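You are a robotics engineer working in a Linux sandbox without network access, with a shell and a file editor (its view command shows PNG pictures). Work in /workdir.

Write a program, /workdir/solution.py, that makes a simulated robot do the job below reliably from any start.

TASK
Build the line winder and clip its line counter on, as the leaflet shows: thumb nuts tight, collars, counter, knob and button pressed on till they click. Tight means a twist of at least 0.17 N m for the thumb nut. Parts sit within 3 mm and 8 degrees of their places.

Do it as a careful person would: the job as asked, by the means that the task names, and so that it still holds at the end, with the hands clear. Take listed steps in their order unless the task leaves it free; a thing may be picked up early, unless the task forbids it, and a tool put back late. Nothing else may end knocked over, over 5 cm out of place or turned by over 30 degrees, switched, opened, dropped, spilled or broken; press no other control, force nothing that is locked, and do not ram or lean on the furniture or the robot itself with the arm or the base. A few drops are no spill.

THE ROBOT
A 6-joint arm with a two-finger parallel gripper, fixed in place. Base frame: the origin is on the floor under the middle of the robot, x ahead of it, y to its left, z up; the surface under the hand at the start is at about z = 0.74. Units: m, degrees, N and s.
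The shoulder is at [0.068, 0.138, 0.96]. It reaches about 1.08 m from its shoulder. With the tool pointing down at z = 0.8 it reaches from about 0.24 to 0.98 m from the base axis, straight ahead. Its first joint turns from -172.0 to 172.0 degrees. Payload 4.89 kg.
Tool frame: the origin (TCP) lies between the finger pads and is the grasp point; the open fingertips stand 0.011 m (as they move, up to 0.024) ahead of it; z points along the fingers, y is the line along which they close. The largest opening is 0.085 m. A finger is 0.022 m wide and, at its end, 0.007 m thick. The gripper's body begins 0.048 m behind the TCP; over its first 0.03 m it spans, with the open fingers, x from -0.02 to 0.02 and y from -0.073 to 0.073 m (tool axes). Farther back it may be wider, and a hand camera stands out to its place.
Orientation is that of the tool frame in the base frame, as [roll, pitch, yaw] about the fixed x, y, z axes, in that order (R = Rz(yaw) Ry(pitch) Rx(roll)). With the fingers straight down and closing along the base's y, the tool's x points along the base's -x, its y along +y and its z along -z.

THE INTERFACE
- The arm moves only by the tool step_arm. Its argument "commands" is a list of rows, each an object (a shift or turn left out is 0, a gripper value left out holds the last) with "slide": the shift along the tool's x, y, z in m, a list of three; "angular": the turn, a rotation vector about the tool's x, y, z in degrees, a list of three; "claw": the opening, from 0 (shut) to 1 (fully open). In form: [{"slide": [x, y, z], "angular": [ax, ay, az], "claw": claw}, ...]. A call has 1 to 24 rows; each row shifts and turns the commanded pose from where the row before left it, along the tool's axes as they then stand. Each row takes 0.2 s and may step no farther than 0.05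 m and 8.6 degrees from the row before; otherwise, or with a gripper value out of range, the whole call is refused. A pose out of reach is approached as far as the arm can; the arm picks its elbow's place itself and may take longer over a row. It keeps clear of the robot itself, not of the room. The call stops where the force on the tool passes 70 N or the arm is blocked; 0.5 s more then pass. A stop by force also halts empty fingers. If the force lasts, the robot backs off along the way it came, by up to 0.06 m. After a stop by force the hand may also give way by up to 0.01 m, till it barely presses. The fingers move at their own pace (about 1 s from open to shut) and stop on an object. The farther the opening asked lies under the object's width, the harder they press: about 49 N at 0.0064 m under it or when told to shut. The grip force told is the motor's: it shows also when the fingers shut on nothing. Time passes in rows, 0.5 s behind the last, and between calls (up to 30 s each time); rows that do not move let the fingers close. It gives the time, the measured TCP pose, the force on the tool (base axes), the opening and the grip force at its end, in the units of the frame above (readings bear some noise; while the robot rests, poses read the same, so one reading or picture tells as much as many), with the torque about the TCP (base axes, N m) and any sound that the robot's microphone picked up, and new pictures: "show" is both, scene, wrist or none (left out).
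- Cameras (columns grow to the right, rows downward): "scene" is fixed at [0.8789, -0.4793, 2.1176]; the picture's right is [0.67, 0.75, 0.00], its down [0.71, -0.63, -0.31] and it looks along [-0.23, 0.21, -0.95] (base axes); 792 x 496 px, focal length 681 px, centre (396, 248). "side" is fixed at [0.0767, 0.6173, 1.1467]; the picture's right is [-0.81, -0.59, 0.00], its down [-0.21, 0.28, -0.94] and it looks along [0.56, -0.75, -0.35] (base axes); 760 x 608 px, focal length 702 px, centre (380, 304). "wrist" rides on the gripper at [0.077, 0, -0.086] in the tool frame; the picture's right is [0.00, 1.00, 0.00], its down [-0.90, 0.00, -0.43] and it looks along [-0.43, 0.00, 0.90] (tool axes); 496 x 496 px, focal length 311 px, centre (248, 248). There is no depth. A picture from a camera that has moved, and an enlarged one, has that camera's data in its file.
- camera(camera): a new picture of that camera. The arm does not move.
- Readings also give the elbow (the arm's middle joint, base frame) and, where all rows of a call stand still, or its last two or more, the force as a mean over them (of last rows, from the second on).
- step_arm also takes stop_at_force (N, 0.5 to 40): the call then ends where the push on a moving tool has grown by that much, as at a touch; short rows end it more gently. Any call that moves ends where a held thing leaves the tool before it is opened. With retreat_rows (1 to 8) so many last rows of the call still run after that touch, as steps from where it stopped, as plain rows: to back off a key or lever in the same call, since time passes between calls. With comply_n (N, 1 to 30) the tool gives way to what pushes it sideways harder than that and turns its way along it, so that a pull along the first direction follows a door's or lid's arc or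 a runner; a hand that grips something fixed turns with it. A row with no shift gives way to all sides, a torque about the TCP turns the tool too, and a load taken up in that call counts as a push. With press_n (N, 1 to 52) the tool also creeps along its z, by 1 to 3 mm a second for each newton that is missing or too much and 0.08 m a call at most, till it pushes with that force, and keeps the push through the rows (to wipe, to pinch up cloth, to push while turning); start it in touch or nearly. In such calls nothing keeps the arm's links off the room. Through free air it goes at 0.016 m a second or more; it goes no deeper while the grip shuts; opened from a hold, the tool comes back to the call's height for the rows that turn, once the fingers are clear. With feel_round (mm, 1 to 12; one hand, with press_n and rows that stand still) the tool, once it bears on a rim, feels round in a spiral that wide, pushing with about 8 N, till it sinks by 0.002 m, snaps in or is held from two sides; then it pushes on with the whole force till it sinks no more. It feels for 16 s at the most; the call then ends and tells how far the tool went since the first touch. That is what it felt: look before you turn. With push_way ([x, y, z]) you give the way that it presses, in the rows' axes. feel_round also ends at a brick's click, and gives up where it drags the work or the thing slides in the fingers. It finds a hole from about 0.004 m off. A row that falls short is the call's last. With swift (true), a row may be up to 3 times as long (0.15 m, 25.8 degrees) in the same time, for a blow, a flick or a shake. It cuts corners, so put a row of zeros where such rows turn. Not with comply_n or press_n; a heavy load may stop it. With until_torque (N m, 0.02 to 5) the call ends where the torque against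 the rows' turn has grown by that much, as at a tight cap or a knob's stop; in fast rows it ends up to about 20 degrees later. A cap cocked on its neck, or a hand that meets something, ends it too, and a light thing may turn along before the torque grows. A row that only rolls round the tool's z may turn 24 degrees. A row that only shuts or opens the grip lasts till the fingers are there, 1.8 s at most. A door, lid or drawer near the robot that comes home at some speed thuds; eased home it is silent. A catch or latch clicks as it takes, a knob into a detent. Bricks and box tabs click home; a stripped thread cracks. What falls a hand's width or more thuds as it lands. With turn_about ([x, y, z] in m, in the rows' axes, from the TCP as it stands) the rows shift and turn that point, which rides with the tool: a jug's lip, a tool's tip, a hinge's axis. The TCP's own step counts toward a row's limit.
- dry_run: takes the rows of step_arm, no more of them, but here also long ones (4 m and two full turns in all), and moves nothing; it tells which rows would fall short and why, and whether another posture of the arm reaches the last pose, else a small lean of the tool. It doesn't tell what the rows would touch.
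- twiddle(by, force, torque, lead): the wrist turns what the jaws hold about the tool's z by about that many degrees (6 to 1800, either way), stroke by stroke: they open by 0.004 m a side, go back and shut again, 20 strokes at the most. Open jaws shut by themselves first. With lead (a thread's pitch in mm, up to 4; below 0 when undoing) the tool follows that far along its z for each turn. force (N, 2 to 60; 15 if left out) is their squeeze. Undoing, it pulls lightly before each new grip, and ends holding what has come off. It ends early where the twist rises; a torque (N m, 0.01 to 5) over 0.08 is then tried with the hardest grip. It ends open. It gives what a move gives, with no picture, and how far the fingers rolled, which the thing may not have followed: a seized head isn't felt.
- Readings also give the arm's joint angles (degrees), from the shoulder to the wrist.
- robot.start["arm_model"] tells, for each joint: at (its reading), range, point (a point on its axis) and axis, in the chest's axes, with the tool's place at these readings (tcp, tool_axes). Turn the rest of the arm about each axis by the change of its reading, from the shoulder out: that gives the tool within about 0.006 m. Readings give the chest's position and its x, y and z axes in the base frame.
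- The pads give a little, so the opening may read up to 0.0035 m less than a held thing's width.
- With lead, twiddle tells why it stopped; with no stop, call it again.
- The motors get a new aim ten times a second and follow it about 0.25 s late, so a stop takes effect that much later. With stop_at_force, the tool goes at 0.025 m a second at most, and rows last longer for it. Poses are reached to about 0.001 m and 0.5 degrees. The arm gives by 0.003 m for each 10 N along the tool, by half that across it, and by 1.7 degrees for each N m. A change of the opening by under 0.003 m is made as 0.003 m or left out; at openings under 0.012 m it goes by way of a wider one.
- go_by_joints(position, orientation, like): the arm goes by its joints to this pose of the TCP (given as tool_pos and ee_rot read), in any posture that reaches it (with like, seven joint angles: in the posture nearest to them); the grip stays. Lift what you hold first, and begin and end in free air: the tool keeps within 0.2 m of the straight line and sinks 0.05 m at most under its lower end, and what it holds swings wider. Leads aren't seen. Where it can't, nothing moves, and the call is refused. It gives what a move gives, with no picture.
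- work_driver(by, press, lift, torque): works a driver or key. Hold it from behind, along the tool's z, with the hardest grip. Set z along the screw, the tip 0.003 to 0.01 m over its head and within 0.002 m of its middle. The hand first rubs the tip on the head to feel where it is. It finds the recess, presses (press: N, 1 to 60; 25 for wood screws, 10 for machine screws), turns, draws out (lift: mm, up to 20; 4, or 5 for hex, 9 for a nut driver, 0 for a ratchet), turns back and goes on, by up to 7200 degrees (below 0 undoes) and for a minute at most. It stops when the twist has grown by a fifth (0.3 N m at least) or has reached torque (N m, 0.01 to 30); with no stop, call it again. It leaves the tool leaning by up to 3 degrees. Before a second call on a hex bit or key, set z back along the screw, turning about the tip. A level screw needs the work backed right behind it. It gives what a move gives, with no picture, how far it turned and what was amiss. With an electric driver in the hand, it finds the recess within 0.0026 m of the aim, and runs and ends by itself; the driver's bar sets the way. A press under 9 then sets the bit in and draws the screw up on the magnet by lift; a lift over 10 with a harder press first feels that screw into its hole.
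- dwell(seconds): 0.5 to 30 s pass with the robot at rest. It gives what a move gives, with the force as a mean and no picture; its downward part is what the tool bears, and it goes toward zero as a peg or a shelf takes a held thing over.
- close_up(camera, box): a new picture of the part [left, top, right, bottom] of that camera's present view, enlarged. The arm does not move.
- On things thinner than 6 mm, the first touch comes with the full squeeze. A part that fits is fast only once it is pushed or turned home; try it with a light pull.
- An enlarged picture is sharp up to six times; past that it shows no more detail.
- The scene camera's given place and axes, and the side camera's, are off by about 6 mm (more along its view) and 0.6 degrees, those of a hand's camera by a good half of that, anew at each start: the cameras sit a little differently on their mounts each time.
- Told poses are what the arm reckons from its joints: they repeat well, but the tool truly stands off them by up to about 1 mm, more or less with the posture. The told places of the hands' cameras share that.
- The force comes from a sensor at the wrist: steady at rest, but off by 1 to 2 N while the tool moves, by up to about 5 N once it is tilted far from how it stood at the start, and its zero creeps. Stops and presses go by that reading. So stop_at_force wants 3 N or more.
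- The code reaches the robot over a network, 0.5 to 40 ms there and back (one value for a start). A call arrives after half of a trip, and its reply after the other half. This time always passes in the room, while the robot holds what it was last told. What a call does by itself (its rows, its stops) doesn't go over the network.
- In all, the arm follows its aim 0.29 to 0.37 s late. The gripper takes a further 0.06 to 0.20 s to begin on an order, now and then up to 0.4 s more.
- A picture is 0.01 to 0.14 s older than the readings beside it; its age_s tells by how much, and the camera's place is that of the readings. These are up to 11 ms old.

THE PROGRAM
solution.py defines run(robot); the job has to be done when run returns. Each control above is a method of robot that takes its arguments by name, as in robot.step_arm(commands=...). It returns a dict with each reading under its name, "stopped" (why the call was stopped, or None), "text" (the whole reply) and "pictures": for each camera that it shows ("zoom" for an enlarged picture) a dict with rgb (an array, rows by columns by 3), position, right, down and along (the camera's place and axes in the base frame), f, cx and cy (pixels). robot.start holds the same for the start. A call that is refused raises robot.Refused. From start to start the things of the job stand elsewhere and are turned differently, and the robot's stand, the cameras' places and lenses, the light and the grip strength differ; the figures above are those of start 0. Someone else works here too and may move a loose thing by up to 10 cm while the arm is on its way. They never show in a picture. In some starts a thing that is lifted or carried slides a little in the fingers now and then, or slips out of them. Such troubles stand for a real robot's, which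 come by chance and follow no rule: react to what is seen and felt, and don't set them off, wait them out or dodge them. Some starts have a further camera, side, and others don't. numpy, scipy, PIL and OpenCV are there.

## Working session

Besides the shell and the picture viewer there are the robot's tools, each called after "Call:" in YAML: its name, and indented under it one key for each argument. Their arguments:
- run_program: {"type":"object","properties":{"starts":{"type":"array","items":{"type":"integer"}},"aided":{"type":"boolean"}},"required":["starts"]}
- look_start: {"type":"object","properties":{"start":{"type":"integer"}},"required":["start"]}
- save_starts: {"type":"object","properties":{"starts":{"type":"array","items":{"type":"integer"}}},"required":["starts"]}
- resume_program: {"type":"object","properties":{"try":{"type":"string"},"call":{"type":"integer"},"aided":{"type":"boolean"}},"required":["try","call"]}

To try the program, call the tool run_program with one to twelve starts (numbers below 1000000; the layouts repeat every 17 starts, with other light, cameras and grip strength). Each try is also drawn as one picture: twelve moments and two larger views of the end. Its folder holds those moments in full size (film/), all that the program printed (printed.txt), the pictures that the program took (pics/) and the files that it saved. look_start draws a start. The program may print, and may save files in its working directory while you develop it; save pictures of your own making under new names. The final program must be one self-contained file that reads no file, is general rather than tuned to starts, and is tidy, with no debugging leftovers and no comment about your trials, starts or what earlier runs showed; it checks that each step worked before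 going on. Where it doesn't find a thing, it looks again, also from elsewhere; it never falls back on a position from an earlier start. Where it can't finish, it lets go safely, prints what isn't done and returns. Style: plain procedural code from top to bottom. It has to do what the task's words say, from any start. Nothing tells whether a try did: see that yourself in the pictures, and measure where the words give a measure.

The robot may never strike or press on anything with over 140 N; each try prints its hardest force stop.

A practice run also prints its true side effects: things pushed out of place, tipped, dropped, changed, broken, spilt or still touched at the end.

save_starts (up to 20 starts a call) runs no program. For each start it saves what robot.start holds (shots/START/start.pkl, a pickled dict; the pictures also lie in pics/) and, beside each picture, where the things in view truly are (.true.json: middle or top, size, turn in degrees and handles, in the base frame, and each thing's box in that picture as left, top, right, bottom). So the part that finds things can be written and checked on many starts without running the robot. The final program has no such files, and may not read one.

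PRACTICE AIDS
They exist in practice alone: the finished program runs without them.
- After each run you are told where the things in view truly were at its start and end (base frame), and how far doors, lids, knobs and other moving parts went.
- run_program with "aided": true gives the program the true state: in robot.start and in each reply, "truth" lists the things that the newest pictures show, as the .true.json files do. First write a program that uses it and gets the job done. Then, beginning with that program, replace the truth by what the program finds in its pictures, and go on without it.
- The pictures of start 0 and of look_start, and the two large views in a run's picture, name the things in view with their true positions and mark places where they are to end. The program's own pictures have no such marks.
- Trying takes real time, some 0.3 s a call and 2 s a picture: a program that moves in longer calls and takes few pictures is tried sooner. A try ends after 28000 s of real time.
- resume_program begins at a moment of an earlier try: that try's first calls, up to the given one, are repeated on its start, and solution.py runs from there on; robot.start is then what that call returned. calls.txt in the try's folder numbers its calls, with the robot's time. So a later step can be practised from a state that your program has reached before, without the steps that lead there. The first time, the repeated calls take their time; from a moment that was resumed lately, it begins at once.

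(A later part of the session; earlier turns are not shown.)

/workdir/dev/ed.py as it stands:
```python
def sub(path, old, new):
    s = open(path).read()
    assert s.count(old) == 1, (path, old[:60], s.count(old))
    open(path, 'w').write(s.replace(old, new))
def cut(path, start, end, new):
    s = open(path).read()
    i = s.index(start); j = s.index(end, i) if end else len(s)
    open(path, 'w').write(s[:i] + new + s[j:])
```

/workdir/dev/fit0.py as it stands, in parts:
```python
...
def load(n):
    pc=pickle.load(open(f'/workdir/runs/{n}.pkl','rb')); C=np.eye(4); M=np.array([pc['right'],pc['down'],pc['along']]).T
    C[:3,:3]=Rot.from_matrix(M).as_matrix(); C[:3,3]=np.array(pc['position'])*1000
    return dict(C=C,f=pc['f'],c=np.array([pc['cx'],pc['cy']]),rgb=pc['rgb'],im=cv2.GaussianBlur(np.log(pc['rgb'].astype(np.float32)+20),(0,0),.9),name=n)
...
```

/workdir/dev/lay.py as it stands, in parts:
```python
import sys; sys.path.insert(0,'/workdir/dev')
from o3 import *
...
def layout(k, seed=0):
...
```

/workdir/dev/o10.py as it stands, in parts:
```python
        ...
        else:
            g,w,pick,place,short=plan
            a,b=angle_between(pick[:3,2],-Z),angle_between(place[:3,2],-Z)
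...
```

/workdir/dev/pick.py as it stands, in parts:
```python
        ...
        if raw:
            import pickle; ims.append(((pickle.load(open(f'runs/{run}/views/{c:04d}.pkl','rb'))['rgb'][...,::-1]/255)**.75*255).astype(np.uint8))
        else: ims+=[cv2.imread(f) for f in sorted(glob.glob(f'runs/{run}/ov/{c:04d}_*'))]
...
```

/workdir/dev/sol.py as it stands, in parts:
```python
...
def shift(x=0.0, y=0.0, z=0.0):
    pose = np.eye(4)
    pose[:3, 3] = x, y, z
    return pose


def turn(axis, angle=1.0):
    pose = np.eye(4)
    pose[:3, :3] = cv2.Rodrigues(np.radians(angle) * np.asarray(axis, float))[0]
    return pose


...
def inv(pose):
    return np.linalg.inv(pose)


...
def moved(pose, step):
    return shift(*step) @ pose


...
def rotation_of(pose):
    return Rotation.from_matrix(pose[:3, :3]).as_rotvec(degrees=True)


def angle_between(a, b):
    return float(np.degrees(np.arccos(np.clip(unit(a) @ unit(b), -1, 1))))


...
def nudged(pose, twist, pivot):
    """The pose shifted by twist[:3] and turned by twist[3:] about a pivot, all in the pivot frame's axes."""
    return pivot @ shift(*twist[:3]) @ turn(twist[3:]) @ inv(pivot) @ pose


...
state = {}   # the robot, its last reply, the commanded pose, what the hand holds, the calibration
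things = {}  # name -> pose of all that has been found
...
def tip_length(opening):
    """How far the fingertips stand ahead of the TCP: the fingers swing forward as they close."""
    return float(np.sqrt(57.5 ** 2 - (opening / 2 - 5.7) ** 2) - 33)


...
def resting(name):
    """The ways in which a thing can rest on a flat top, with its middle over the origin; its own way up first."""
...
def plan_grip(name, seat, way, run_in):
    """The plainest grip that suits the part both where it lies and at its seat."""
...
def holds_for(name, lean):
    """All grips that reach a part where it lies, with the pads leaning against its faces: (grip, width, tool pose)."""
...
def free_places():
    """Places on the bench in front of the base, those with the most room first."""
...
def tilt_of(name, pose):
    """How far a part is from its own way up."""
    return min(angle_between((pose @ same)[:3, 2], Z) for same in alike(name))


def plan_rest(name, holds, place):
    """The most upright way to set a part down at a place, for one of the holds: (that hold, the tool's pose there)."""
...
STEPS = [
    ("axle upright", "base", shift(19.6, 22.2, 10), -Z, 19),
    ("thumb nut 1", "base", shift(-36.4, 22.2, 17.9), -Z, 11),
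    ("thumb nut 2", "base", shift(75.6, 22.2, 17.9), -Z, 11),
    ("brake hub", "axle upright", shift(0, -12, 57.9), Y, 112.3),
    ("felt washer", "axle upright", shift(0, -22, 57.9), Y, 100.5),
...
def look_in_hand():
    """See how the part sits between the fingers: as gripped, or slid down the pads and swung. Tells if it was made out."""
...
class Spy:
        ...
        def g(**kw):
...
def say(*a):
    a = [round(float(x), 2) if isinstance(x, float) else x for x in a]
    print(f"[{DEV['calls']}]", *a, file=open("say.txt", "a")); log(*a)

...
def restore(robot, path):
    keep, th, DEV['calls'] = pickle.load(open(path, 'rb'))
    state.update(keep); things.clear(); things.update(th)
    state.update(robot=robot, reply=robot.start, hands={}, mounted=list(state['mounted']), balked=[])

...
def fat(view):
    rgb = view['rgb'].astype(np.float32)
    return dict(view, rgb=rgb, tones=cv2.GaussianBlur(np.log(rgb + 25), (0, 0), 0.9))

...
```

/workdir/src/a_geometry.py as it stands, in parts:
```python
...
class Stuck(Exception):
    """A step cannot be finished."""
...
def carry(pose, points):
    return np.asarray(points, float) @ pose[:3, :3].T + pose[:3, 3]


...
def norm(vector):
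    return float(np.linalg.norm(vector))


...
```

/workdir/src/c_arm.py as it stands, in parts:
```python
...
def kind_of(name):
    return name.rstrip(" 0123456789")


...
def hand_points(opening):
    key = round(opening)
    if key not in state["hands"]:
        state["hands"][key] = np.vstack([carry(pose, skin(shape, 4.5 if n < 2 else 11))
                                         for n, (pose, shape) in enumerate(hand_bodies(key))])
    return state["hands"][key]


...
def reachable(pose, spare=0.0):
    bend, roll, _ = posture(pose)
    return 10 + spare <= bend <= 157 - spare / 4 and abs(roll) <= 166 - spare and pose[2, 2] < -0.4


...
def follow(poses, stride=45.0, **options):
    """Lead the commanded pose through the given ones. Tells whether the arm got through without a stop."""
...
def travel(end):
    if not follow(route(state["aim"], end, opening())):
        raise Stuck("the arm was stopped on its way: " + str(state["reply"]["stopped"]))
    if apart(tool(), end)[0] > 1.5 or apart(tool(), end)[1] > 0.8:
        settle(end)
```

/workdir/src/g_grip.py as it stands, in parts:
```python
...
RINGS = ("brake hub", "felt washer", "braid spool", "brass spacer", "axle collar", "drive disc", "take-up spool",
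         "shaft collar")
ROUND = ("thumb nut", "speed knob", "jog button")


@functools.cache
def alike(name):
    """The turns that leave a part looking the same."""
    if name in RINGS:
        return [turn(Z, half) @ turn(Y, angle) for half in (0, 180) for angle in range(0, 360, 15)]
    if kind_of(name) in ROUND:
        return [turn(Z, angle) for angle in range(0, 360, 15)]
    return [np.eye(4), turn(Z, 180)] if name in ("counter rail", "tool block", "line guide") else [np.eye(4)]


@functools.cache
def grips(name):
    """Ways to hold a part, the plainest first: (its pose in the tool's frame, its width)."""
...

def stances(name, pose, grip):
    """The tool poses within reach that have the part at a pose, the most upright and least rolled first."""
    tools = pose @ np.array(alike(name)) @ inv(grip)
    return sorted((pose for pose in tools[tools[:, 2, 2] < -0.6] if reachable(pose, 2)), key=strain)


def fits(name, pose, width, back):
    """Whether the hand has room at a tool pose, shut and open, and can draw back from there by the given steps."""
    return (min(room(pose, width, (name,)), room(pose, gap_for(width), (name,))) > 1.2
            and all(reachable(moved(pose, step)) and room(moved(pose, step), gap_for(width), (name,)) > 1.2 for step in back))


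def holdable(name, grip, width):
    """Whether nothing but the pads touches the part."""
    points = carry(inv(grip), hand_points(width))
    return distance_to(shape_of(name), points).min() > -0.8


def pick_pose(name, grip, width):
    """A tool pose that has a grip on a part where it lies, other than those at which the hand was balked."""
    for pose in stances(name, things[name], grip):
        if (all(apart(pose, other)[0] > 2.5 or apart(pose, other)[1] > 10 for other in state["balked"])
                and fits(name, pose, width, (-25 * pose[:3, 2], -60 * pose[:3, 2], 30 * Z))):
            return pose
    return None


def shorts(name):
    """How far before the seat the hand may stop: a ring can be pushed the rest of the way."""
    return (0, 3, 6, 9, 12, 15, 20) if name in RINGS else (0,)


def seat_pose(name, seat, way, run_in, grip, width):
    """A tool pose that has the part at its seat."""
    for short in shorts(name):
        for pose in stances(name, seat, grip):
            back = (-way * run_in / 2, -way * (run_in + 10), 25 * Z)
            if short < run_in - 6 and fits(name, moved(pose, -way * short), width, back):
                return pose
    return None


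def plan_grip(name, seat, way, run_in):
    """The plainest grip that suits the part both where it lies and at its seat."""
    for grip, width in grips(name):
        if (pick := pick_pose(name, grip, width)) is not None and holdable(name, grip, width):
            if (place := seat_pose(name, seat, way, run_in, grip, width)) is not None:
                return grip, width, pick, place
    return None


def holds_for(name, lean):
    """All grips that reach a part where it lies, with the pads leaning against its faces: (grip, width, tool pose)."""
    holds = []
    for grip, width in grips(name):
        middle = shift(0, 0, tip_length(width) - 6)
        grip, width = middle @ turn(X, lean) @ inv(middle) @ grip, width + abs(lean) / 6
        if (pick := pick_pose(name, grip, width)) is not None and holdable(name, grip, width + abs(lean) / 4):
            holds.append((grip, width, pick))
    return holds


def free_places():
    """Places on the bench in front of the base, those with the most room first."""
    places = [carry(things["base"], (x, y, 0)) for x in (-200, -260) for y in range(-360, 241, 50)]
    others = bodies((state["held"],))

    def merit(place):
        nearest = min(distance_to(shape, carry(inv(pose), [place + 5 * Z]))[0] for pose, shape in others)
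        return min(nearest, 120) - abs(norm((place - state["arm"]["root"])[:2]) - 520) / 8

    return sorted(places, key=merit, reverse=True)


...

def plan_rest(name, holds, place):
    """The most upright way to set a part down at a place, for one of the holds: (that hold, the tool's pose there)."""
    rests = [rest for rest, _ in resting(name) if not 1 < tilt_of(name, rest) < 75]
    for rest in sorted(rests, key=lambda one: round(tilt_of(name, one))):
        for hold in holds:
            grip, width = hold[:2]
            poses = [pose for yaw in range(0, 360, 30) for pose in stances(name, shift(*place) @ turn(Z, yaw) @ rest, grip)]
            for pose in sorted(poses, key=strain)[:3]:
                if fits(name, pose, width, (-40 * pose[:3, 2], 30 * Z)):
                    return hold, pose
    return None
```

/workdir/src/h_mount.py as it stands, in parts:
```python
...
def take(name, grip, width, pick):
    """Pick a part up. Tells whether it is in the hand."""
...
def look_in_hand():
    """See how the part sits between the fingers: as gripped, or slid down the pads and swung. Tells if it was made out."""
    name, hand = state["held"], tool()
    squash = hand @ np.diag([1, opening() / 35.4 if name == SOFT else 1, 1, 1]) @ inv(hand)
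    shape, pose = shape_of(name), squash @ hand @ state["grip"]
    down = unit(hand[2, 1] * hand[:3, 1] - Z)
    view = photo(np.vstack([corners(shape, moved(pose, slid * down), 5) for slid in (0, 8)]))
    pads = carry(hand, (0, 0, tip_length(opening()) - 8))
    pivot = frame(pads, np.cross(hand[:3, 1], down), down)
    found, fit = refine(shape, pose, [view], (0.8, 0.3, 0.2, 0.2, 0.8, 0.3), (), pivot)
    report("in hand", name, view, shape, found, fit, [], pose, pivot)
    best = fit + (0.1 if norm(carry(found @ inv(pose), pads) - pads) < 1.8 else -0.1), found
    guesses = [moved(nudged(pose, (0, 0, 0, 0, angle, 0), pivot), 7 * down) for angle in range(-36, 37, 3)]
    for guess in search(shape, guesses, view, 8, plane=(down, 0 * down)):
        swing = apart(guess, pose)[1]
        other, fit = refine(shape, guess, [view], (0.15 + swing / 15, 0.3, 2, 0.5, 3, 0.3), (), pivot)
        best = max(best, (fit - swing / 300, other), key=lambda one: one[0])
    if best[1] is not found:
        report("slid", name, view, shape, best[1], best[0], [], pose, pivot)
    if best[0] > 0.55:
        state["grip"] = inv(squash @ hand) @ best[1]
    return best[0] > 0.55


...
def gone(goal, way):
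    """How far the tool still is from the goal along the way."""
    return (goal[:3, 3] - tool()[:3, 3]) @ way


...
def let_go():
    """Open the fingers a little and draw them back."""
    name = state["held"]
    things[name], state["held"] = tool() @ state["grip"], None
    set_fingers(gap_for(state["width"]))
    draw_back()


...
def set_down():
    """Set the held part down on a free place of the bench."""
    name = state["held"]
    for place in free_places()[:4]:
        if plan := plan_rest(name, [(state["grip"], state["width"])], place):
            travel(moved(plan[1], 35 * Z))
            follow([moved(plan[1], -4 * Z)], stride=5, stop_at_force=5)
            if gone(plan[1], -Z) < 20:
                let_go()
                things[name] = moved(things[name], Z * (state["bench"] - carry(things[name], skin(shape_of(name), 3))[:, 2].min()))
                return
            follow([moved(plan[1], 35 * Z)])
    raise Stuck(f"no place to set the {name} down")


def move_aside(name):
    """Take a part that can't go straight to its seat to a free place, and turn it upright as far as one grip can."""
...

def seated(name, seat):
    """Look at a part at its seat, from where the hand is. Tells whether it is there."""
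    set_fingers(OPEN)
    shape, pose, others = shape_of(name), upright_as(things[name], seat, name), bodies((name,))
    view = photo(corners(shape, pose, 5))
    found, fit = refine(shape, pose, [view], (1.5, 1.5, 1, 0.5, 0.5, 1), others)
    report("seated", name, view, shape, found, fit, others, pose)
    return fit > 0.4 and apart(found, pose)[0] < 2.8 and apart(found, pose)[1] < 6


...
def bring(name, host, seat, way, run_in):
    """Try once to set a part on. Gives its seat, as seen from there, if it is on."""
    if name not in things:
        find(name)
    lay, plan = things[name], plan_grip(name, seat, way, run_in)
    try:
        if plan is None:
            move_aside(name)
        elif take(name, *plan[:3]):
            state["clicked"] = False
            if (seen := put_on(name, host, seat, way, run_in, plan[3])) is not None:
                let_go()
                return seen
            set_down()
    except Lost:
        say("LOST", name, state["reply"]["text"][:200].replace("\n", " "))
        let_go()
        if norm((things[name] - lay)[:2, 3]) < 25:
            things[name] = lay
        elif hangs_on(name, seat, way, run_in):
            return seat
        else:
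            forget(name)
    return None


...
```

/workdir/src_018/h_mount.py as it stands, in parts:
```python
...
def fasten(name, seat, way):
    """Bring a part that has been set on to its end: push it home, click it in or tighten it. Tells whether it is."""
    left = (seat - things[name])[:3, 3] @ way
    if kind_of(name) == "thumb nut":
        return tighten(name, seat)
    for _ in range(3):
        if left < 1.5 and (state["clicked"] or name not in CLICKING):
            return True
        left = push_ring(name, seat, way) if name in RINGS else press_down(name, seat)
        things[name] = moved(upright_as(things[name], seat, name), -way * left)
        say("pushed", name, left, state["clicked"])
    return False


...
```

```bash
cd /workdir && sed -i 's/g,w,pick,place,short=plan/g,w,pick,place=plan/' dev/o10.py && cat > dev/o15.py <<'EOF'
# in-hand estimator on saved views, with the belief offset by a simulated slide / swing
import sys,re,time,importlib.util; sys.path.insert(0,'/workdir/dev')
from o3 import *
import sol
spec=importlib.util.spec_from_file_location('old','/workdir/runs/018_start54/solution.py'); old=importlib.util.module_from_spec(spec); spec.loader.exec_module(old)
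class R: start={}
sol.report=lambda *a,**k: None
for run in sys.argv[1:]:
  for line in open(f'runs/{run}/say.txt'):
    m=re.match(r'\[(\d+)\] in hand (.*) fit',line)
    if not m: continue
    c,name=int(m[1]),m[2]
    ck=glob.glob(f"runs/{run}/ck_*_{name.replace(' ','_')}.pkl")[0]
    old.restore(R,ck); restore(R,ck)
    if name not in things: continue
    _,host,seat,way,run_in=[s for s in STEPS if s[0]==name][0]
    plan=old.plan_grip(name,things[host]@seat,things[host][:3,:3]@way,run_in)
    if plan is None: continue
    v=fat(pickle.load(open(f'runs/{run}/views/{c:04d}.pkl','rb')))
    sol.photo=lambda p=None: v; sol.tool=lambda: v['tool']; sol.opening=lambda: v['opening']
    state['held']=name; state['grip']=plan[0]; t=time.time(); ok=look_in_hand(); t=time.time()-t; ref=state['grip']
    pads=shift(0,0,tip_length(v['opening'])-8)
    def err(g,r): d=inv(pads)@g@inv(r)@pads; return f"{d[0,3]:5.1f}{d[2,3]:5.1f}{rotation_of(d)[1]:6.1f}"
    out=[f"{run[-2:]} {name:14s} {t:.1f}s {int(ok)} {err(ref,plan[0])}"]
    for d,a in ((2,0),(4,0),(9,0),(5,15)):
        state['grip']=inv(v['tool'])@moved(v['tool']@nudged(plan[0],(0,0,0,0,a,0),pads),d*Z); ok=look_in_hand()
        out.append(err(state['grip'],ref) if ok else '      --        ')
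    print(' |'.join(out),flush=True)
EOF
cat > dev/o16.py <<'EOF'
# recovery planning: every resting pose of every part, on the open bench and on the base plate
from lay import *
import time
k=int(sys.argv[1]); layout(k); things['leaflet']=things['base']@shift(150,50,0)@turn(Y,28.6)
where=shift(*map(float,sys.argv[2].split(',')))
for name,host,seat,way,run_in in STEPS:
    seat, way = things[host] @ seat, things[host][:3, :3] @ way
    out=[]; t=time.time()
    if name not in ('thumb nut 3',) and (len(sys.argv)<4 or name in sys.argv[3:]):
      for n,(rest,size) in enumerate(resting(name)):
        things[name]=things['base']@where@turn(Z,37+70*n)@rest
        steps=[f'{tilt_of(name,rest):.0f}']
        for _ in range(4):
            if (p:=plan_grip(name,seat,way,run_in)) is not None: steps.append(f'ok({angle_between(p[2][:3,2],-Z):.0f}/{angle_between(p[3][:3,2],-Z):.0f})'); break
            for lean in (0,10,-10,20,-20):
                if r:=plan_rest(name,holds_for(name,lean),free_places()[0]): break
            if not r: steps.append('FAIL'); break
            things[name]=r[1]@r[0][0]; steps.append(f'{tilt_of(name,things[name]):.0f}')
        else: steps.append('LOOP')
        out.append('>'.join(steps))
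      print(f'{name:14s} {time.time()-t:4.0f}s',' '.join(out),flush=True)
    things[name]=seat
EOF
(python3 dev/o15.py 018_start54 018_start57 018_start62 > /tmp/o15.txt 2>&1 &) ; timeout 570 python3 dev/o16.py 3 -150,-100,0; cat /tmp/o15.txt
```

```text
axle upright    166s 0>ok(0/0) 100>100>100>100>100>LOOP 135>FAIL 135>FAIL 132>100>100>100>100>LOOP 132>100>100>100>100>LOOP 90>90>90>90>90>LOOP 90>90>90>90>90>LOOP
54 axle upright   0.1s 1   0.8  0.3  -0.7 | -0.7  0.9   0.5 | -0.7  0.8   0.5 | -0.2  0.5   0.0 | -0.2  0.4   0.0
54 thumb nut 1    0.1s 1  -0.2 -0.0   0.1 |  1.4 -1.9  -0.0 |  0.2 -0.3  -0.3 |  0.2 -0.3  -0.3 |  1.5 -2.0   0.6
54 thumb nut 2    0.1s 1  -0.1  0.0   0.3 |  1.4 -1.9  -0.2 |  0.1 -0.1  -0.2 |  0.5 -0.6  -1.2 |  1.2 -1.5   0.2
54 brake hub      0.1s 1   0.8  0.1  -1.3 | -0.6  0.8   0.4 | -0.6  0.8   0.4 | -0.6  0.8   0.4 |  0.0  0.0  -0.1
54 felt washer    0.1s 1  -0.6  0.2  -0.4 |  0.5 -0.3  -1.1 |  0.4 -0.3  -1.1 | -2.7  3.4   3.2 | -1.0  1.2   1.3
54 braid spool    0.1s 1  -0.1 -0.7  -0.1 |  0.2 -0.4  -0.1 |  0.1 -0.2  -0.1 |  0.1 -0.2  -0.1 |  0.1 -0.2  -0.1
54 brass spacer   0.1s 1  -0.2  0.2   0.1 |  0.1  0.2  -2.5 |  0.0  0.3  -2.6 |  0.1  0.2  -2.5 | -0.1  0.5  -2.4
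54 axle collar    0.1s 1  -0.3 -0.0   0.1 |  1.3 -1.9  -0.5 |  0.4 -0.5  -0.2 |  0.4 -0.6  -0.2 |  1.2 -1.7  -0.9
54 drive disc     0.1s 1   0.5  0.3  -1.5 | -0.5  0.6   0.3 | -0.5  0.6   0.3 | -0.5  0.6   0.3 | -0.3  0.4   0.2
54 take-up spool  0.1s 1  -0.2 -0.4  -0.2 |  0.5 -1.1  -0.4 |  0.2 -0.4  -0.1 |  0.2 -0.4  -0.1 |  0.2 -0.4  -0.1
54 shaft collar   0.1s 1   0.0  0.0  -0.1 |  1.3 -1.9  -0.3 | -0.0  0.0  -0.1 | -0.0  0.0  -0.1 |  1.2 -1.7  -1.0
54 counter rail   0.1s 1   1.8  0.2  -0.2 | -1.5  1.5  -0.5 | -1.5  1.5  -0.5 | -0.1  0.2  -0.1 | -0.0  0.1  -0.1
54 thumb nut 3    0.1s 1   0.4 -0.0   0.2 |  1.3 -1.9  -0.1 | -0.3  0.4  -0.6 | -0.3  0.4  -0.6 |  0.9 -1.2  -0.0
54 thumb nut 4    0.1s 1  -1.1 -0.1   0.1 |  1.4 -1.8   0.1 |  2.8 -3.8  -0.3 |  1.1 -1.4  -0.2 |  2.2 -2.8   0.5
54 counter shoe   0.2s 1  -0.1 -0.2   0.1 |  0.8 -1.2   0.7 |  0.1 -0.2   0.3 |  0.1 -0.2   0.3 |  0.2 -0.3   0.4
54 line counter   0.3s 1   0.6 -0.3   0.0 | -0.0  0.1   0.0 | -0.2  0.3   0.0 | -0.1  0.2   0.1 | -0.0  0.1   0.4
54 tool block     0.2s 1   0.4 -0.3  -0.3 |  0.9 -1.2   0.7 | -0.1  0.1  -0.2 | -0.1  0.1  -0.2 |  0.4 -0.6   0.3
54 line guide     0.1s 1  -0.2  0.0  -0.8 |  0.7 -2.0   0.3 |  0.3 -0.2  -0.3 |  0.2 -0.1  -0.3 | -2.4  8.3  23.9
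54 speed knob     0.1s 1   0.3  0.1   0.6 |  1.1 -2.0  -1.0 | -0.2  0.3  -0.0 | -0.0  0.1   0.2 |  0.1 -0.1   0.5
54 jog button     0.1s 1  -0.1 -0.1   0.8 |  1.2 -1.7   0.1 |  2.0 -1.7  -8.0 |  2.3 -2.0  -8.1 |  0.6 -0.9   1.4
57 axle upright   0.1s 1   1.0  1.2  14.3 |  0.0 -0.2   0.1 | -0.0 -0.1   0.1 | -0.4  0.2   0.4 | -0.2  0.1   0.3
57 thumb nut 1    0.1s 1   0.5  0.1   0.4 | -0.5  0.7  -0.0 | -0.5  0.7  -0.1 | -0.0  0.0  -1.3 |  0.9 -1.2  -1.2
57 thumb nut 2    0.1s 1   0.7  0.0   0.1 | -0.4  0.5  -1.2 | -0.3  0.4  -1.2 | -0.1  0.1  -1.2 |  0.9 -1.4  -1.7
57 brake hub      0.1s 1  -0.6  0.0   0.5 |  1.6 -1.6  -2.6 |  0.7 -0.5  -2.1 |  0.7 -0.5  -2.1 |  1.1 -1.0  -2.4
57 felt washer    0.1s 1   0.3  0.1   0.7 | -0.2  0.4   0.3 | -0.2  0.4   0.3 | -0.2  0.4   0.3 | -0.5  0.8   0.7
57 braid spool    0.1s 1   0.6 -0.3  -0.1 | -0.1  0.0  -0.0 | -0.1  0.0  -0.0 | -0.1  0.0  -0.0 |  0.1 -0.1  -0.1
57 brass spacer   0.1s 1   0.5  0.2   1.1 | -0.4  1.0  -3.4 | -0.2  0.8  -3.5 | -0.4  1.1  -3.4 | -0.6  0.8   0.9
57 axle collar    0.1s 1   1.1  0.0  -0.1 | -1.1  1.8   0.5 | -1.1  1.8   0.5 | -1.1  1.8   0.5 |  0.0  0.1  -0.1
57 drive disc     0.1s 1   0.3  0.4  -1.5 |  1.4 -1.9  -0.9 | -0.4  0.5   0.2 | -0.4  0.5   0.2 | -0.5  0.6   0.3
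57 take-up spool  0.1s 1  -0.1  2.9  -0.6 | -0.0  0.0   0.0 |  0.0 -0.0  -0.0 | -0.0 -0.0  -0.0 |  0.0 -0.1  -0.0
57 shaft collar   0.1s 1   0.2 -0.0  -0.1 |  1.2 -1.9  -0.4 |  0.1 -0.1  -0.3 |  0.3 -0.5  -0.5 |  0.8 -1.2  -0.8
57 counter rail   0.1s 1   0.8  0.0  -0.2 |  0.4 -1.2   0.8 | -0.6  0.7  -0.2 | -0.7  0.7  -0.2 |  0.0  0.0  -0.0
57 thumb nut 3    0.1s 1   0.8 -0.0   0.1 | -0.4  0.4  -1.2 | -0.3  0.3  -1.2 |  0.4 -0.7  -2.5 |  0.9 -1.3  -1.5
57 line counter   0.2s 1   0.1  0.5   0.2 |  1.2 -1.9  -0.8 |  2.3 -3.3  -0.9 | -0.3  0.3  -0.2 | -0.2  0.3   0.2
57 tool block     0.2s 1  -0.1  0.1  -0.1 |  1.0 -1.4   0.7 |  0.0  0.0  -0.0 |  0.0  0.0  -0.0 | -0.0  0.0  -0.1
57 line guide     0.1s 1  -0.2 -2.2 -11.2 |  1.8  0.0  11.9 |  0.3 -2.0  11.3 |  1.2 -6.9  11.5 |  3.3 -2.6 -12.1
62 axle upright   0.1s 1   0.2  0.1  -0.7 | -0.2  0.3   0.1 | -0.2  0.3   0.0 | -0.2  0.3   0.0 |  0.0  0.1  -0.1
62 thumb nut 2    0.1s 1   0.1  5.0   0.3 |  0.4 -0.5  -0.7 | -0.0  0.0   0.0 | -0.0  0.0   0.0 |  1.3 -1.8   0.3
```

```bash
cd /workdir && python3 - <<'EOF'
import sys; sys.path.insert(0,'dev')
from ed import *
g='src/g_grip.py'
cut(g,'def stances','def fits','''def stances(name, poses, grip, width):
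    """The tool poses within reach that have the part at one of the poses, the most upright and least rolled first."""
    tools = (np.array(poses)[:, None] @ np.array(alike(name)) @ inv(grip)).reshape(-1, 4, 4)
    tools = tools[tools[:, 2, 2] < -0.52]
    tools = tools[(tools[:, 2, :3] @ hand_points(width).T).min(1) + tools[:, 2, 3] > state["bench"] + 1.2]
    return sorted((pose for pose in tools if reachable(pose, 2)), key=strain)


''')
sub(g,'for pose in stances(name, things[name], grip):','for pose in stances(name, [things[name]], grip, width):')
sub(g,'''    for short in shorts(name):
        for pose in stances(name, seat, grip):
            back = (-way * run_in / 2, -way * (run_in + 10), 25 * Z)
            if short < run_in - 6 and fits(name, moved(pose, -way * short), width, back):
                return pose
    return None
''','''    back = (-way * run_in / 2, -way * (run_in + 10), 25 * Z)
    for short, pose in itertools.product(shorts(name), stances(name, [seat], grip, width)):
        if short < run_in - 6 and fits(name, moved(pose, -way * short), width, back):
            return pose
    return None
''')
sub(g,'''        if (pick := pick_pose(name, grip, width)) is not None and holdable(name, grip, width):
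            if (place''','''        if steep(name, seat, grip) and (pick := pick_pose(name, grip, width)) is not None and holdable(name, grip, width):
            if (place''')
sub(g,'def stances','''def steep(name, pose, grip):
    """Whether the tool can point down steeply enough with the part at a pose."""
    return ((pose @ np.array(alike(name)) @ grip[2] * 1)[:, 2] * 0 + (pose[2, :3] @ np.array(alike(name))[:, :3, :3] @ grip[2, :3]) < -0.52).any()


def stances''')
cut(g,'def steep','def stances','''def steep(name, pose, grip):
    """Whether the tool can point down steeply enough with the part at a pose."""
    return (pose[2, :3] @ alike(name)[:, :3, :3] @ grip[2, :3]).min() < STEEP


''')
sub(g,'tools = (np.array(poses)[:, None] @ np.array(alike(name)) @ inv(grip))','tools = (np.array(poses)[:, None] @ alike(name) @ inv(grip))')
sub(g,'tools[tools[:, 2, 2] < -0.52]','tools[tools[:, 2, 2] < STEEP]')
cut(g,'    if name in RINGS:\n        return [turn(Z, half)','@functools.cache\ndef grips','''    if name in RINGS:
        return np.array([turn(Z, half) @ turn(Y, angle) for half in (0, 180) for angle in range(0, 360, 15)])
    step = 15 if kind_of(name) in ROUND else 180 if name in ("counter rail", "tool block", "line guide") else 360
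    return np.array([turn(Z, angle) for angle in range(0, 360, step)])


''')
sub(g,'ROUND = ("thumb nut", "speed knob", "jog button")\n','ROUND = ("thumb nut", "speed knob", "jog button")\nSTEEP = -0.52  # the most that the tool\'s z may rise\n')
cut(g,'def holds_for','def free_places','')
cut(g,'def plan_rest',None,'''def rests(name):
    """The ways to set a part down, the most upright first."""
    return sorted((rest for rest, _ in resting(name) if not 1 < tilt_of(name, rest) < 75), key=lambda rest: round(tilt_of(name, rest)))


def rest_pose(name, rest, grip, width, place):
    """A tool pose that has the part resting at a place."""
    poses = [shift(*place) @ turn(Z, yaw) @ rest for yaw in range(0, 360, 30)]
    for pose in stances(name, poses, grip, width)[:3]:
        if fits(name, pose, width, (-40 * pose[:3, 2], 30 * Z)):
            return pose
    return None


def plan_aside(name):
    """The grip that takes a part to a free place and leaves it most upright; at need its pads lean against the part."""
    place = free_places()[0]
    for lean, rest in itertools.product((0, 10, -10, 20, -20), rests(name)):
        for grip, width in grips(name):
            middle = shift(0, 0, tip_length(width) - 6)
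            grip, width = middle @ turn(X, lean) @ inv(middle) @ grip, width + abs(lean) / 6
            if (steep(name, rest, grip) and (pick := pick_pose(name, grip, width)) is not None
                    and holdable(name, grip, width + abs(lean) / 4) and rest_pose(name, rest, grip, width, place) is not None):
                return grip, width, pick
    raise Stuck(f"the {name} can't be gripped where it lies")


''')
h='src/h_mount.py'
cut(h,'    for place in free_places()[:4]:','def seated','''    for place, rest in itertools.product(free_places()[:4], rests(name)):
        if (pose := rest_pose(name, rest, state["grip"], state["width"], place)) is not None:
            travel(moved(pose, 35 * Z))
            follow([moved(pose, -4 * Z)], stride=5, stop_at_force=5)
            if gone(pose, -Z) < 20:
                let_go()
                things[name] = pose @ state["grip"]
                return
            follow([moved(pose, 35 * Z)])
    raise Stuck(f"no place to set the {name} down")


''')
sub(h,'''        if plan is None:
            move_aside(name)
''','''        if plan is None:
            if take(name, *plan_aside(name)):
                set_down()
''')
sub(h,'"""Try once to set a part on. Gives its seat, as seen from there, if it is on."""','''"""Try once to set a part on; one that can't go straight to its seat goes to a free place first.

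    Gives the seat, as seen from there, if the part is on."""''')
sub(h,'best = fit + (0.1 if norm(carry(found @ inv(pose), pads) - pads) < 1.8 else -0.1), found','best = fit + np.interp(norm(carry(found @ inv(pose), pads) - pads), (1.5, 2.5), (0.1, -0.3)), found')
sub('dev/o16.py','''            for lean in (0,10,-10,20,-20):
                if r:=plan_rest(name,holds_for(name,lean),free_places()[0]): break
            if not r: steps.append('FAIL'); break
            things[name]=r[1]@r[0][0]; steps.append(f'{tilt_of(name,things[name]):.0f}')
''','''            try: g,w,_=plan_aside(name)
            except Stuck: steps.append('FAIL'); break
            things[name]=next(p for r in rests(name) if (p:=rest_pose(name,r,g,w,free_places()[0])) is not None)@g; steps.append(f'{tilt_of(name,things[name]):.0f}')
''')
sub('dev/o16.py','range(4)','range(3)')
cut('dev/o10.py','            for lean in','        else:','''            at=np.round(carry(inv(things['base']),things[name][:3,3]))[:2]
            try:
                g,w,_=plan_aside(name); things[name]=next(p for r in rests(name) if (p:=rest_pose(name,r,g,w,free_places()[0])) is not None)@g
                out.append(f"{name}: ASIDE w{w:.1f} tilt{tilt_of(name,things[name]):.0f} at{at} {plan_grip(name,seat,way,run_in) is not None}")
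            except Stuck: out.append(f'{name} FAIL at{at}')
''')
EOF
dev/res.sh none; (timeout 570 python3 dev/o10.py 0 0 1 2 3 4 5 6 7 8 9 10 11 12 13 14 15 16 > /tmp/o10.txt 2>&1 &) ; timeout 570 python3 dev/o16.py 3 -150,-100,0; cat /tmp/o10.txt
```

```text
1739 solution.py
CK, LAST = None, 20
axle upright     41s 0>ok(0/0) 100>ok(55/45) 135>90>90>90>LOOP 135>132>100>100>LOOP 132>100>ok(55/45) 132>100>ok(55/45) 90>0>ok(0/0) 90>90>90>90>LOOP
thumb nut 1      31s 0>ok(0/0) 180>180>180>180>LOOP 43>ok(43/0) 90>90>90>90>LOOP
thumb nut 2      32s 0>ok(0/0) 180>180>180>180>LOOP 43>ok(43/0) 90>90>90>90>LOOP
brake hub         0s 0>ok(0/0) 90>ok(45/45)
felt washer       1s 0>ok(0/0) 90>ok(45/45)
braid spool       1s 0>ok(0/0) 90>ok(45/45)
brass spacer      1s 0>ok(0/0) 90>ok(45/45)
axle collar       0s 0>ok(0/0) 90>ok(45/45)
drive disc        1s 0>ok(0/0) 90>ok(45/45)
take-up spool     2s 0>ok(0/0) 90>ok(45/47)
shaft collar      0s 0>ok(0/0) 90>ok(45/45)
counter rail     26s 0>ok(0/0) 90>90>90>90>LOOP 133>FAIL 180>90>ok(45/45) 90>ok(45/45)
thumb nut 4      11s 0>ok(0/0) 180>180>180>180>LOOP 43>ok(43/0) 90>ok(45/45)
counter shoe     61s 0>ok(0/0) 130>90>90>90>LOOP 90>90>90>90>LOOP 180>90>90>90>LOOP 144>130>90>90>LOOP 144>130>90>90>LOOP 90>90>ok(45/45) 90>ok(45/45) 90>90>90>ok(45/45) 90>90>ok(45/45) 90>0>ok(0/0)
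line counter      2s 0>ok(0/0) 84>ok(54/30) 84>ok(54/30) 85>ok(55/30) 86>ok(56/30) 52>ok(37/15) 170>84>ok(54/30) 68>ok(56/15) 68>ok(56/15) 54>ok(54/0) 69>ok(57/15) 69>ok(57/15)
tool block        9s 0>ok(0/0) 180>90>ok(45/45) 90>90>90>90>LOOP 90>90>ok(45/45)
line guide        3s 0>ok(0/0) 90>90>0>ok(0/0) 88>88>ok(58/30)
speed knob       16s 0>ok(0/0) 180>180>180>180>LOOP 90>90>90>90>LOOP
jog button       15s 0>0>0>0>LOOP 180>180>180>180>LOOP 90>90>90>90>LOOP
0 13s line counter 54/30 w48.6; jog button: ASIDE w16.3 tilt0 at[-168.  -46.] False; (jog button 7s)
1 11s felt washer 15/0 w35.4; line counter: ASIDE w48.6 tilt0 at[-145. -160.] True; (line counter 3s); jog button: ASIDE w16.3 tilt0 at[-210. -143.] False; (jog button 6s)
2 20s line counter 39/45 w48.6; jog button: ASIDE w16.3 tilt0 at[126. 110.] False; (jog button 17s)
3 9s line counter 54/30 w48.6; jog button: ASIDE w16.3 tilt0 at[  23. -232.] False; (jog button 7s)
4 10s felt washer 15/0 w35.4; line counter: ASIDE w48.6 tilt84 at[-126. -402.] True; jog button: ASIDE w16.3 tilt0 at[126. 257.] False; (jog button 7s)
5 11s line counter: ASIDE w48.6 tilt84 at[ -72. -424.] True; tool block 15/15 w23.7; jog button: ASIDE w16.3 tilt0 at[-279.  300.] False; (jog button 7s)
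6 11s axle upright 15/15 w31.7; brake hub 15/0 w43.7; felt washer 21/15 w35.4; axle collar 15/0 w26.8; counter shoe: ASIDE w15.6 tilt0 at[ 216. -299.] True; line counter 54/30 w48.6; jog button: ASIDE w16.3 tilt0 at[-296.  287.] False; (jog button 6s)
7 12s felt washer 15/0 w35.4; line counter: ASIDE w48.6 tilt84 at[ 140. -329.] True; jog button: ASIDE w16.3 tilt0 at[-188.  -33.] False; (jog button 8s)
8 10s brake hub 15/0 w43.7; felt washer 15/0 w35.4; line counter 54/30 w48.6; jog button: ASIDE w16.3 tilt0 at[-293. -191.] False; (jog button 7s)
9 10s felt washer 15/0 w35.4; line counter 54/30 w48.6; jog button: ASIDE w16.3 tilt0 at[-161.  123.] False; (jog button 7s)
10 14s line counter: ASIDE w48.6 tilt84 at[ 192. -355.] True; jog button: ASIDE w16.3 tilt0 at[  3. 205.] False; (jog button 7s)
11 24s felt washer 15/0 w35.4; counter shoe 45/45 w41.7; line counter 54/30 w48.6; jog button: ASIDE w16.3 tilt0 at[117.  73.] False; (jog button 21s)
12 11s felt washer 15/0 w35.4; line counter 54/30 w48.6; jog button: ASIDE w16.3 tilt0 at[ 94. 215.] False; (jog button 8s)
13 11s brake hub 15/0 w43.7; felt washer 15/0 w35.4; jog button: ASIDE w16.3 tilt0 at[-174.  188.] False; (jog button 7s)
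14 9s line counter 39/45 w48.6; jog button: ASIDE w16.3 tilt0 at[-199.   90.] False; (jog button 7s)
15 10s line counter 54/30 w48.6; speed knob 15/15 w21.2; jog button: ASIDE w16.3 tilt0 at[-129. -161.] False; (jog button 7s)
16 14s thumb nut 4 15/15 w23.6; line counter: ASIDE w50.3 tilt84 at[ 139. -476.] True; tool block 15/15 w37.7; (tool block 3s); jog button: ASIDE w16.3 tilt0 at[122. 291.] False; (jog button 7s)
```

```bash
cd /workdir && wc -l src/*.py && cat src/a_geometry.py src/b_parts.py
```

```text
  195 src/a_geometry.py
   58 src/b_parts.py
  236 src/c_arm.py
  187 src/d_vision.py
  119 src/e_base.py
  247 src/f_survey.py
  163 src/g_grip.py
  442 src/h_mount.py
 1647 total
"""Build the line winder as its leaflet shows.

Lengths are in mm and angles in degrees; poses are 4x4 matrices in the robot's base frame. Every part is a
small model of boxes and rods. The models are fitted to the edges in the hand camera's pictures, and they
serve to check each grip and each way of the hand for clearance.
"""
import contextlib
import functools
import itertools

import cv2
import numpy as np
from scipy.spatial import ConvexHull
from scipy.spatial.transform import Rotation

X, Y, Z = np.eye(3)
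SOLID, MARK, BULK = "solid", "mark", "bulk"  # body with edges, edges alone (holes, labels), body alone


class Stuck(Exception):
    """A step cannot be finished."""


class Lost(Exception):
    """The held part has left the fingers."""


# ---------------------------------------------------------------- geometry

def shift(x=0.0, y=0.0, z=0.0):
    pose = np.eye(4)
    pose[:3, 3] = x, y, z
    return pose


def turn(axis, angle=1.0):
    pose = np.eye(4)
    pose[:3, :3] = cv2.Rodrigues(np.radians(angle) * np.asarray(axis, float))[0]
    return pose


def frame(origin, x_axis, z_axis):
    pose = shift(*origin)
    pose[:3, :3] = np.array([x_axis, np.cross(z_axis, x_axis), z_axis]).T
    return pose


def inv(pose):
    return np.linalg.inv(pose)


def carry(pose, points):
    return np.asarray(points, float) @ pose[:3, :3].T + pose[:3, 3]


def moved(pose, step):
    return shift(*step) @ pose


def norm(vector):
    return float(np.linalg.norm(vector))


def unit(vector):
    return np.asarray(vector, float) / max(norm(vector), 1e-9)


def rotation_of(pose):
    return Rotation.from_matrix(pose[:3, :3]).as_rotvec(degrees=True)


def angle_between(a, b):
    return float(np.degrees(np.arccos(np.clip(unit(a) @ unit(b), -1, 1))))


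def apart(a, b):
    """Distance and angle between two poses."""
    return norm(a[:3, 3] - b[:3, 3]), norm(rotation_of(inv(a) @ b))


def nudged(pose, twist, pivot):
    """The pose shifted by twist[:3] and turned by twist[3:] about a pivot, all in the pivot frame's axes."""
    return pivot @ shift(*twist[:3]) @ turn(twist[3:]) @ inv(pivot) @ pose


def box(centre, size, role=SOLID):
    return None, np.array(centre, float), np.array(size, float) / 2, role


def rod(centre, diameter, length, axis=2, role=SOLID):
    half = np.full(3, diameter / 2)
    half[axis] = length / 2
    return axis, np.array(centre, float), half, role


def placed(shape, offset):
    return [(axis, centre + offset, half, role) for axis, centre, half, role in shape]


def bounds(shape):
    return (np.min([centre - half for _, centre, half, _ in shape], axis=0),
            np.max([centre + half for _, centre, half, _ in shape], axis=0))


def spread(half, spacing):
    count = max(1, int(2 * half / spacing))
    return ((np.arange(count) + 0.5) / count * 2 - 1) * half


def outline(shape, eye, spacing):
    """Points along the edges and the contours of a shape as seen from eye, and their directions."""
    points, directions, axes = [], [], np.eye(3)
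    for axis, centre, half, role in shape:
        if role == BULK:
            continue
        lines = []
        if axis is None:
            for a in range(3):
                i, j = (a + 1) % 3, (a + 2) % 3
                lines += [(a, s * half[i] * axes[i] + t * half[j] * axes[j]) for s in (-1, 1) for t in (-1, 1)]
        else:
            i, j = (axis + 1) % 3, (axis + 2) % 3
            around = spread(np.pi, min(spacing / half[i], 0.5))[:, None]
            for end in (-1, 1):
                points.append(centre + half[i] * (np.cos(around) * axes[i] + np.sin(around) * axes[j])
                              + end * half[axis] * axes[axis])
                directions.append(np.cos(around) * axes[j] - np.sin(around) * axes[i])
            sight = eye - centre
            facing = np.arctan2(sight[j], sight[i])
            grazing = np.arccos(min(1.0, half[i] / max(np.hypot(sight[i], sight[j]), 1e-6)))
            lines += [(axis, half[i] * (np.cos(a) * axes[i] + np.sin(a) * axes[j]))
                      for a in (facing - grazing, facing + grazing)]
        for a, offset in lines:
            if 2 * half[a] > spacing:
                along = spread(half[a], spacing)[:, None]
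                points.append(centre + offset + along * axes[a])
                directions.append(np.ones_like(along) * axes[a])
    return np.vstack(points), np.vstack(directions)


def skin(shape, spacing):
    """Points all over the surface of a shape."""
    points = []
    for axis, centre, half, role in shape:
        if role == MARK:
            continue
        ticks = [np.linspace(-1, 1, int(np.ceil(2 * h / spacing)) + 1) for h in half]
        cube = np.stack(np.meshgrid(*ticks), -1).reshape(-1, 3)
        cube = cube[np.abs(cube).max(1) > 0.999]
        if axis is not None:
            ring = [(axis + 1) % 3, (axis + 2) % 3]
            cube[:, ring] *= (np.abs(cube[:, ring]).max(1) / (np.linalg.norm(cube[:, ring], axis=1) + 1e-9))[:, None]
        points.append(centre + cube * half)
    return np.vstack(points)


def distance_to(shape, points):
    """Signed distance of each point from a shape."""
    nearest = np.full(len(points), np.inf)
    for axis, centre, half, role in shape:
        if role == MARK:
            continue
        offset = np.abs(points - centre)
        if axis is None:
            out = offset - half
        else:
            i, j = (axis + 1) % 3, (axis + 2) % 3
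            out = np.stack([np.hypot(offset[:, i], offset[:, j]) - half[i], offset[:, axis] - half[axis]], 1)
        nearest = np.minimum(nearest, np.linalg.norm(np.maximum(out, 0), axis=1) + np.minimum(out.max(1), 0))
    return nearest


def hidden(bodies, points, eye, swell=-0.3):
    """Which of the points one of the (pose, shape) bodies hides from eye."""
    covered = np.zeros(len(points), bool)
    for pose, shape in bodies:
        back = inv(pose)
        start = carry(back, points)
        way = carry(back, eye) - start
        way[np.abs(way) < 1e-9] = 1e-9
        for axis, centre, half, role in shape:
            if role == MARK:
                continue
            origin, half = start - centre, half + swell
            first, second = (-half - origin) / way, (half - origin) / way
            enter, leave = np.minimum(first, second).max(1), np.maximum(first, second).min(1)
            if axis is not None:
                ring = [(axis + 1) % 3, (axis + 2) % 3]
                a, b = (way[:, ring] ** 2).sum(1), (origin[:, ring] * way[:, ring]).sum(1)
                root = np.sqrt(np.maximum(b * b - a * ((origin[:, ring] ** 2).sum(1) - half[ring[0]] ** 2), 0))
                enter, leave = np.maximum(enter, (-b - root) / a), np.minimum(leave, (root - b) / a)
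            covered |= (leave > np.maximum(enter, 0)) & (enter < 1)
    return covered


# ---------------------------------------------------------------- the parts
# The base's frame lies on the bench under the middle of its plate: x to the back, y to the motor's side.
# Upright parts have their origin under their foot, round ones in the middle, with their bore along y.

def ring(diameter, length):
    return [rod((0, 0, 0), diameter, length, 1), rod((0, 0, 0), 8.7, length, 1, MARK)]


def spool(diameter, core, flange):
    return ([rod((0, side * (53.8 - flange) / 2, 0), diameter, flange, 1) for side in (-1, 1)]
            + [rod((0, 0, 0), core, 53.8 - 2 * flange, 1), rod((0, 0, 0), 8.7, 53.8, 1, MARK)])


def pin(x, y, diameter, foot, top, role=SOLID):
    return rod((x, y, (foot + top) / 2), diameter, top - foot, 2, role)


SHAPES = {
    "base": [box((0, 0, 5), (193.6, 297.6, 10)), box((37.9, 105.1, 40.8), (97.5, 79.4, 61.6)),
             box((-5.7, 105.1, 71.6), (10.3, 76.2, 0.1), MARK), rod((-53.2, 105.1, 47.6), 7.9, 84.6, 0),
             pin(-36.4, 22.2, 6.1, 10, 29.1), pin(75.6, 22.2, 6.1, 10, 29.1),
             pin(-72.4, -27, 6.1, 10, 34.9), pin(-72.4, -133, 6.1, 10, 34.9),
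             pin(13.4, 124.1, 6.1, 71.6, 80.2), pin(13.4, 84.1, 6.1, 71.6, 77.3),
             pin(59.4, 92.1, 5, 71.6, 79.4), pin(59.4, 118.1, 5, 71.6, 79.4),
             box((-78.4, 48.2, 18.7), (22.6, 16.7, 17.4)), box((-78.4, 48.2, 18.7), (14.6, 8.6, 17.4), MARK)],
    "axle upright": [box((0, 0, 3.9), (143.6, 35.6, 7.8)), box((0, 0, 32.9), (31.7, 11.4, 50.2)),
                     rod((0, 0, 57.9), 31.7, 11.4, 1), rod((0, -62.1, 57.9), 7.8, 112.8, 1),
                     pin(-56, 0, 6.8, 0, 7.8, MARK), pin(56, 0, 6.8, 0, 7.8, MARK)],
    "thumb nut": [pin(0, 0, 23.3, 5, 14.5), pin(0, 0, 13, 0, 5), pin(0, 0, 6.5, 0, 14.5, MARK)],
    "brake hub": ring(43.7, 11.5),
    "felt washer": ring(35.4, 7.9),
    "braid spool": spool(89.2, 74, 4.9),
    "brass spacer": ring(19.7, 17.5),
    "axle collar": ring(26.8, 13.8),
    "drive disc": ring(45.5, 9.8),
    "take-up spool": spool(55.2, 21.9, 3.9),
    "shaft collar": ring(22.8, 13.9),
    "counter rail": [box((0, 0, 6.8), (21.7, 131.7, 13.6)), pin(0, -53, 6.8, 0, 13.6, MARK),
                     pin(0, 53, 6.8, 0, 13.6, MARK), pin(0, -14, 5, 13.6, 22.4), pin(0, 14, 5, 13.6, 22.4)],
    "counter shoe": [box((0, 0, 5.85), (25.7, 41.7, 11.7)), box((0, 0, 16.5), (9.6, 15.6, 9.6)),
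                     pin(0, -14, 5.9, 0, 11.7, MARK), pin(0, 14, 5.9, 0, 11.7, MARK),
                     rod((-17.6, 0, 5.8), 4.6, 9.4, 0), rod((-25, 0, 5.8), 10.5, 5.5, 0)],
    "line counter": [box((0, 0, 5.5), (22.4, 28.4, 11)), box((0, 0, 16.1), (22.2, 28.3, 10.2)),
                     rod((5, 0, 33), 35.6, 36, 0), rod((-14, 0, 33), 33.4, 1.6, 0), rod((-22.1, 0, 33), 33.4, 1.6, 0),
                     rod((-18, 0, 33), 23, 8, 0, BULK), rod((0.2, 0, 33), 5, 48.4, 0, BULK),
                     box((-5.9, 0, 52.9), (8, 8, 6)), box((10.2, 0, 50.2), (23.6, 9, 3)), box((0, 0, 5), (10.8, 16.6, 10), MARK)],
    "tool block": [box((0, 0, 6.85), (23.7, 37.7, 13.7)), pin(0, 0, 11.8, 13.6, 13.7, MARK),
                   pin(0, -13, 5.8, 0, 13.7, MARK), pin(0, 13, 5.8, 0, 13.7, MARK)],
    "line guide": [box((0, 0, 23.9), (13.8, 7.9, 47.8)), rod((0, 0, 55.5), 18.5, 2.4, 1)],
    "speed knob": [pin(0, 0, 21.2, 0, 13.4), pin(0, 0, 19.5, 13.4, 16.4)],
    "jog button": [pin(0, 0, 16.3, 0, 9), pin(0, 0, 16, 9, 12.1)],
    "axle rack": [box((0, 0, 2.9), (137.6, 185, 5.8)), box((0, 0, 7), (112, 160, 4), BULK)],
    "shaft rack": [box((0, 0, 2.9), (95.6, 169.6, 5.8)), box((71, -5, 2.9), (46.5, 40, 5.8)),
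                   box((81, -5, 13), (23, 17, 14))],
    "leaflet": [box((0, 0, 152.5), (1, 420, 305))],
}
```

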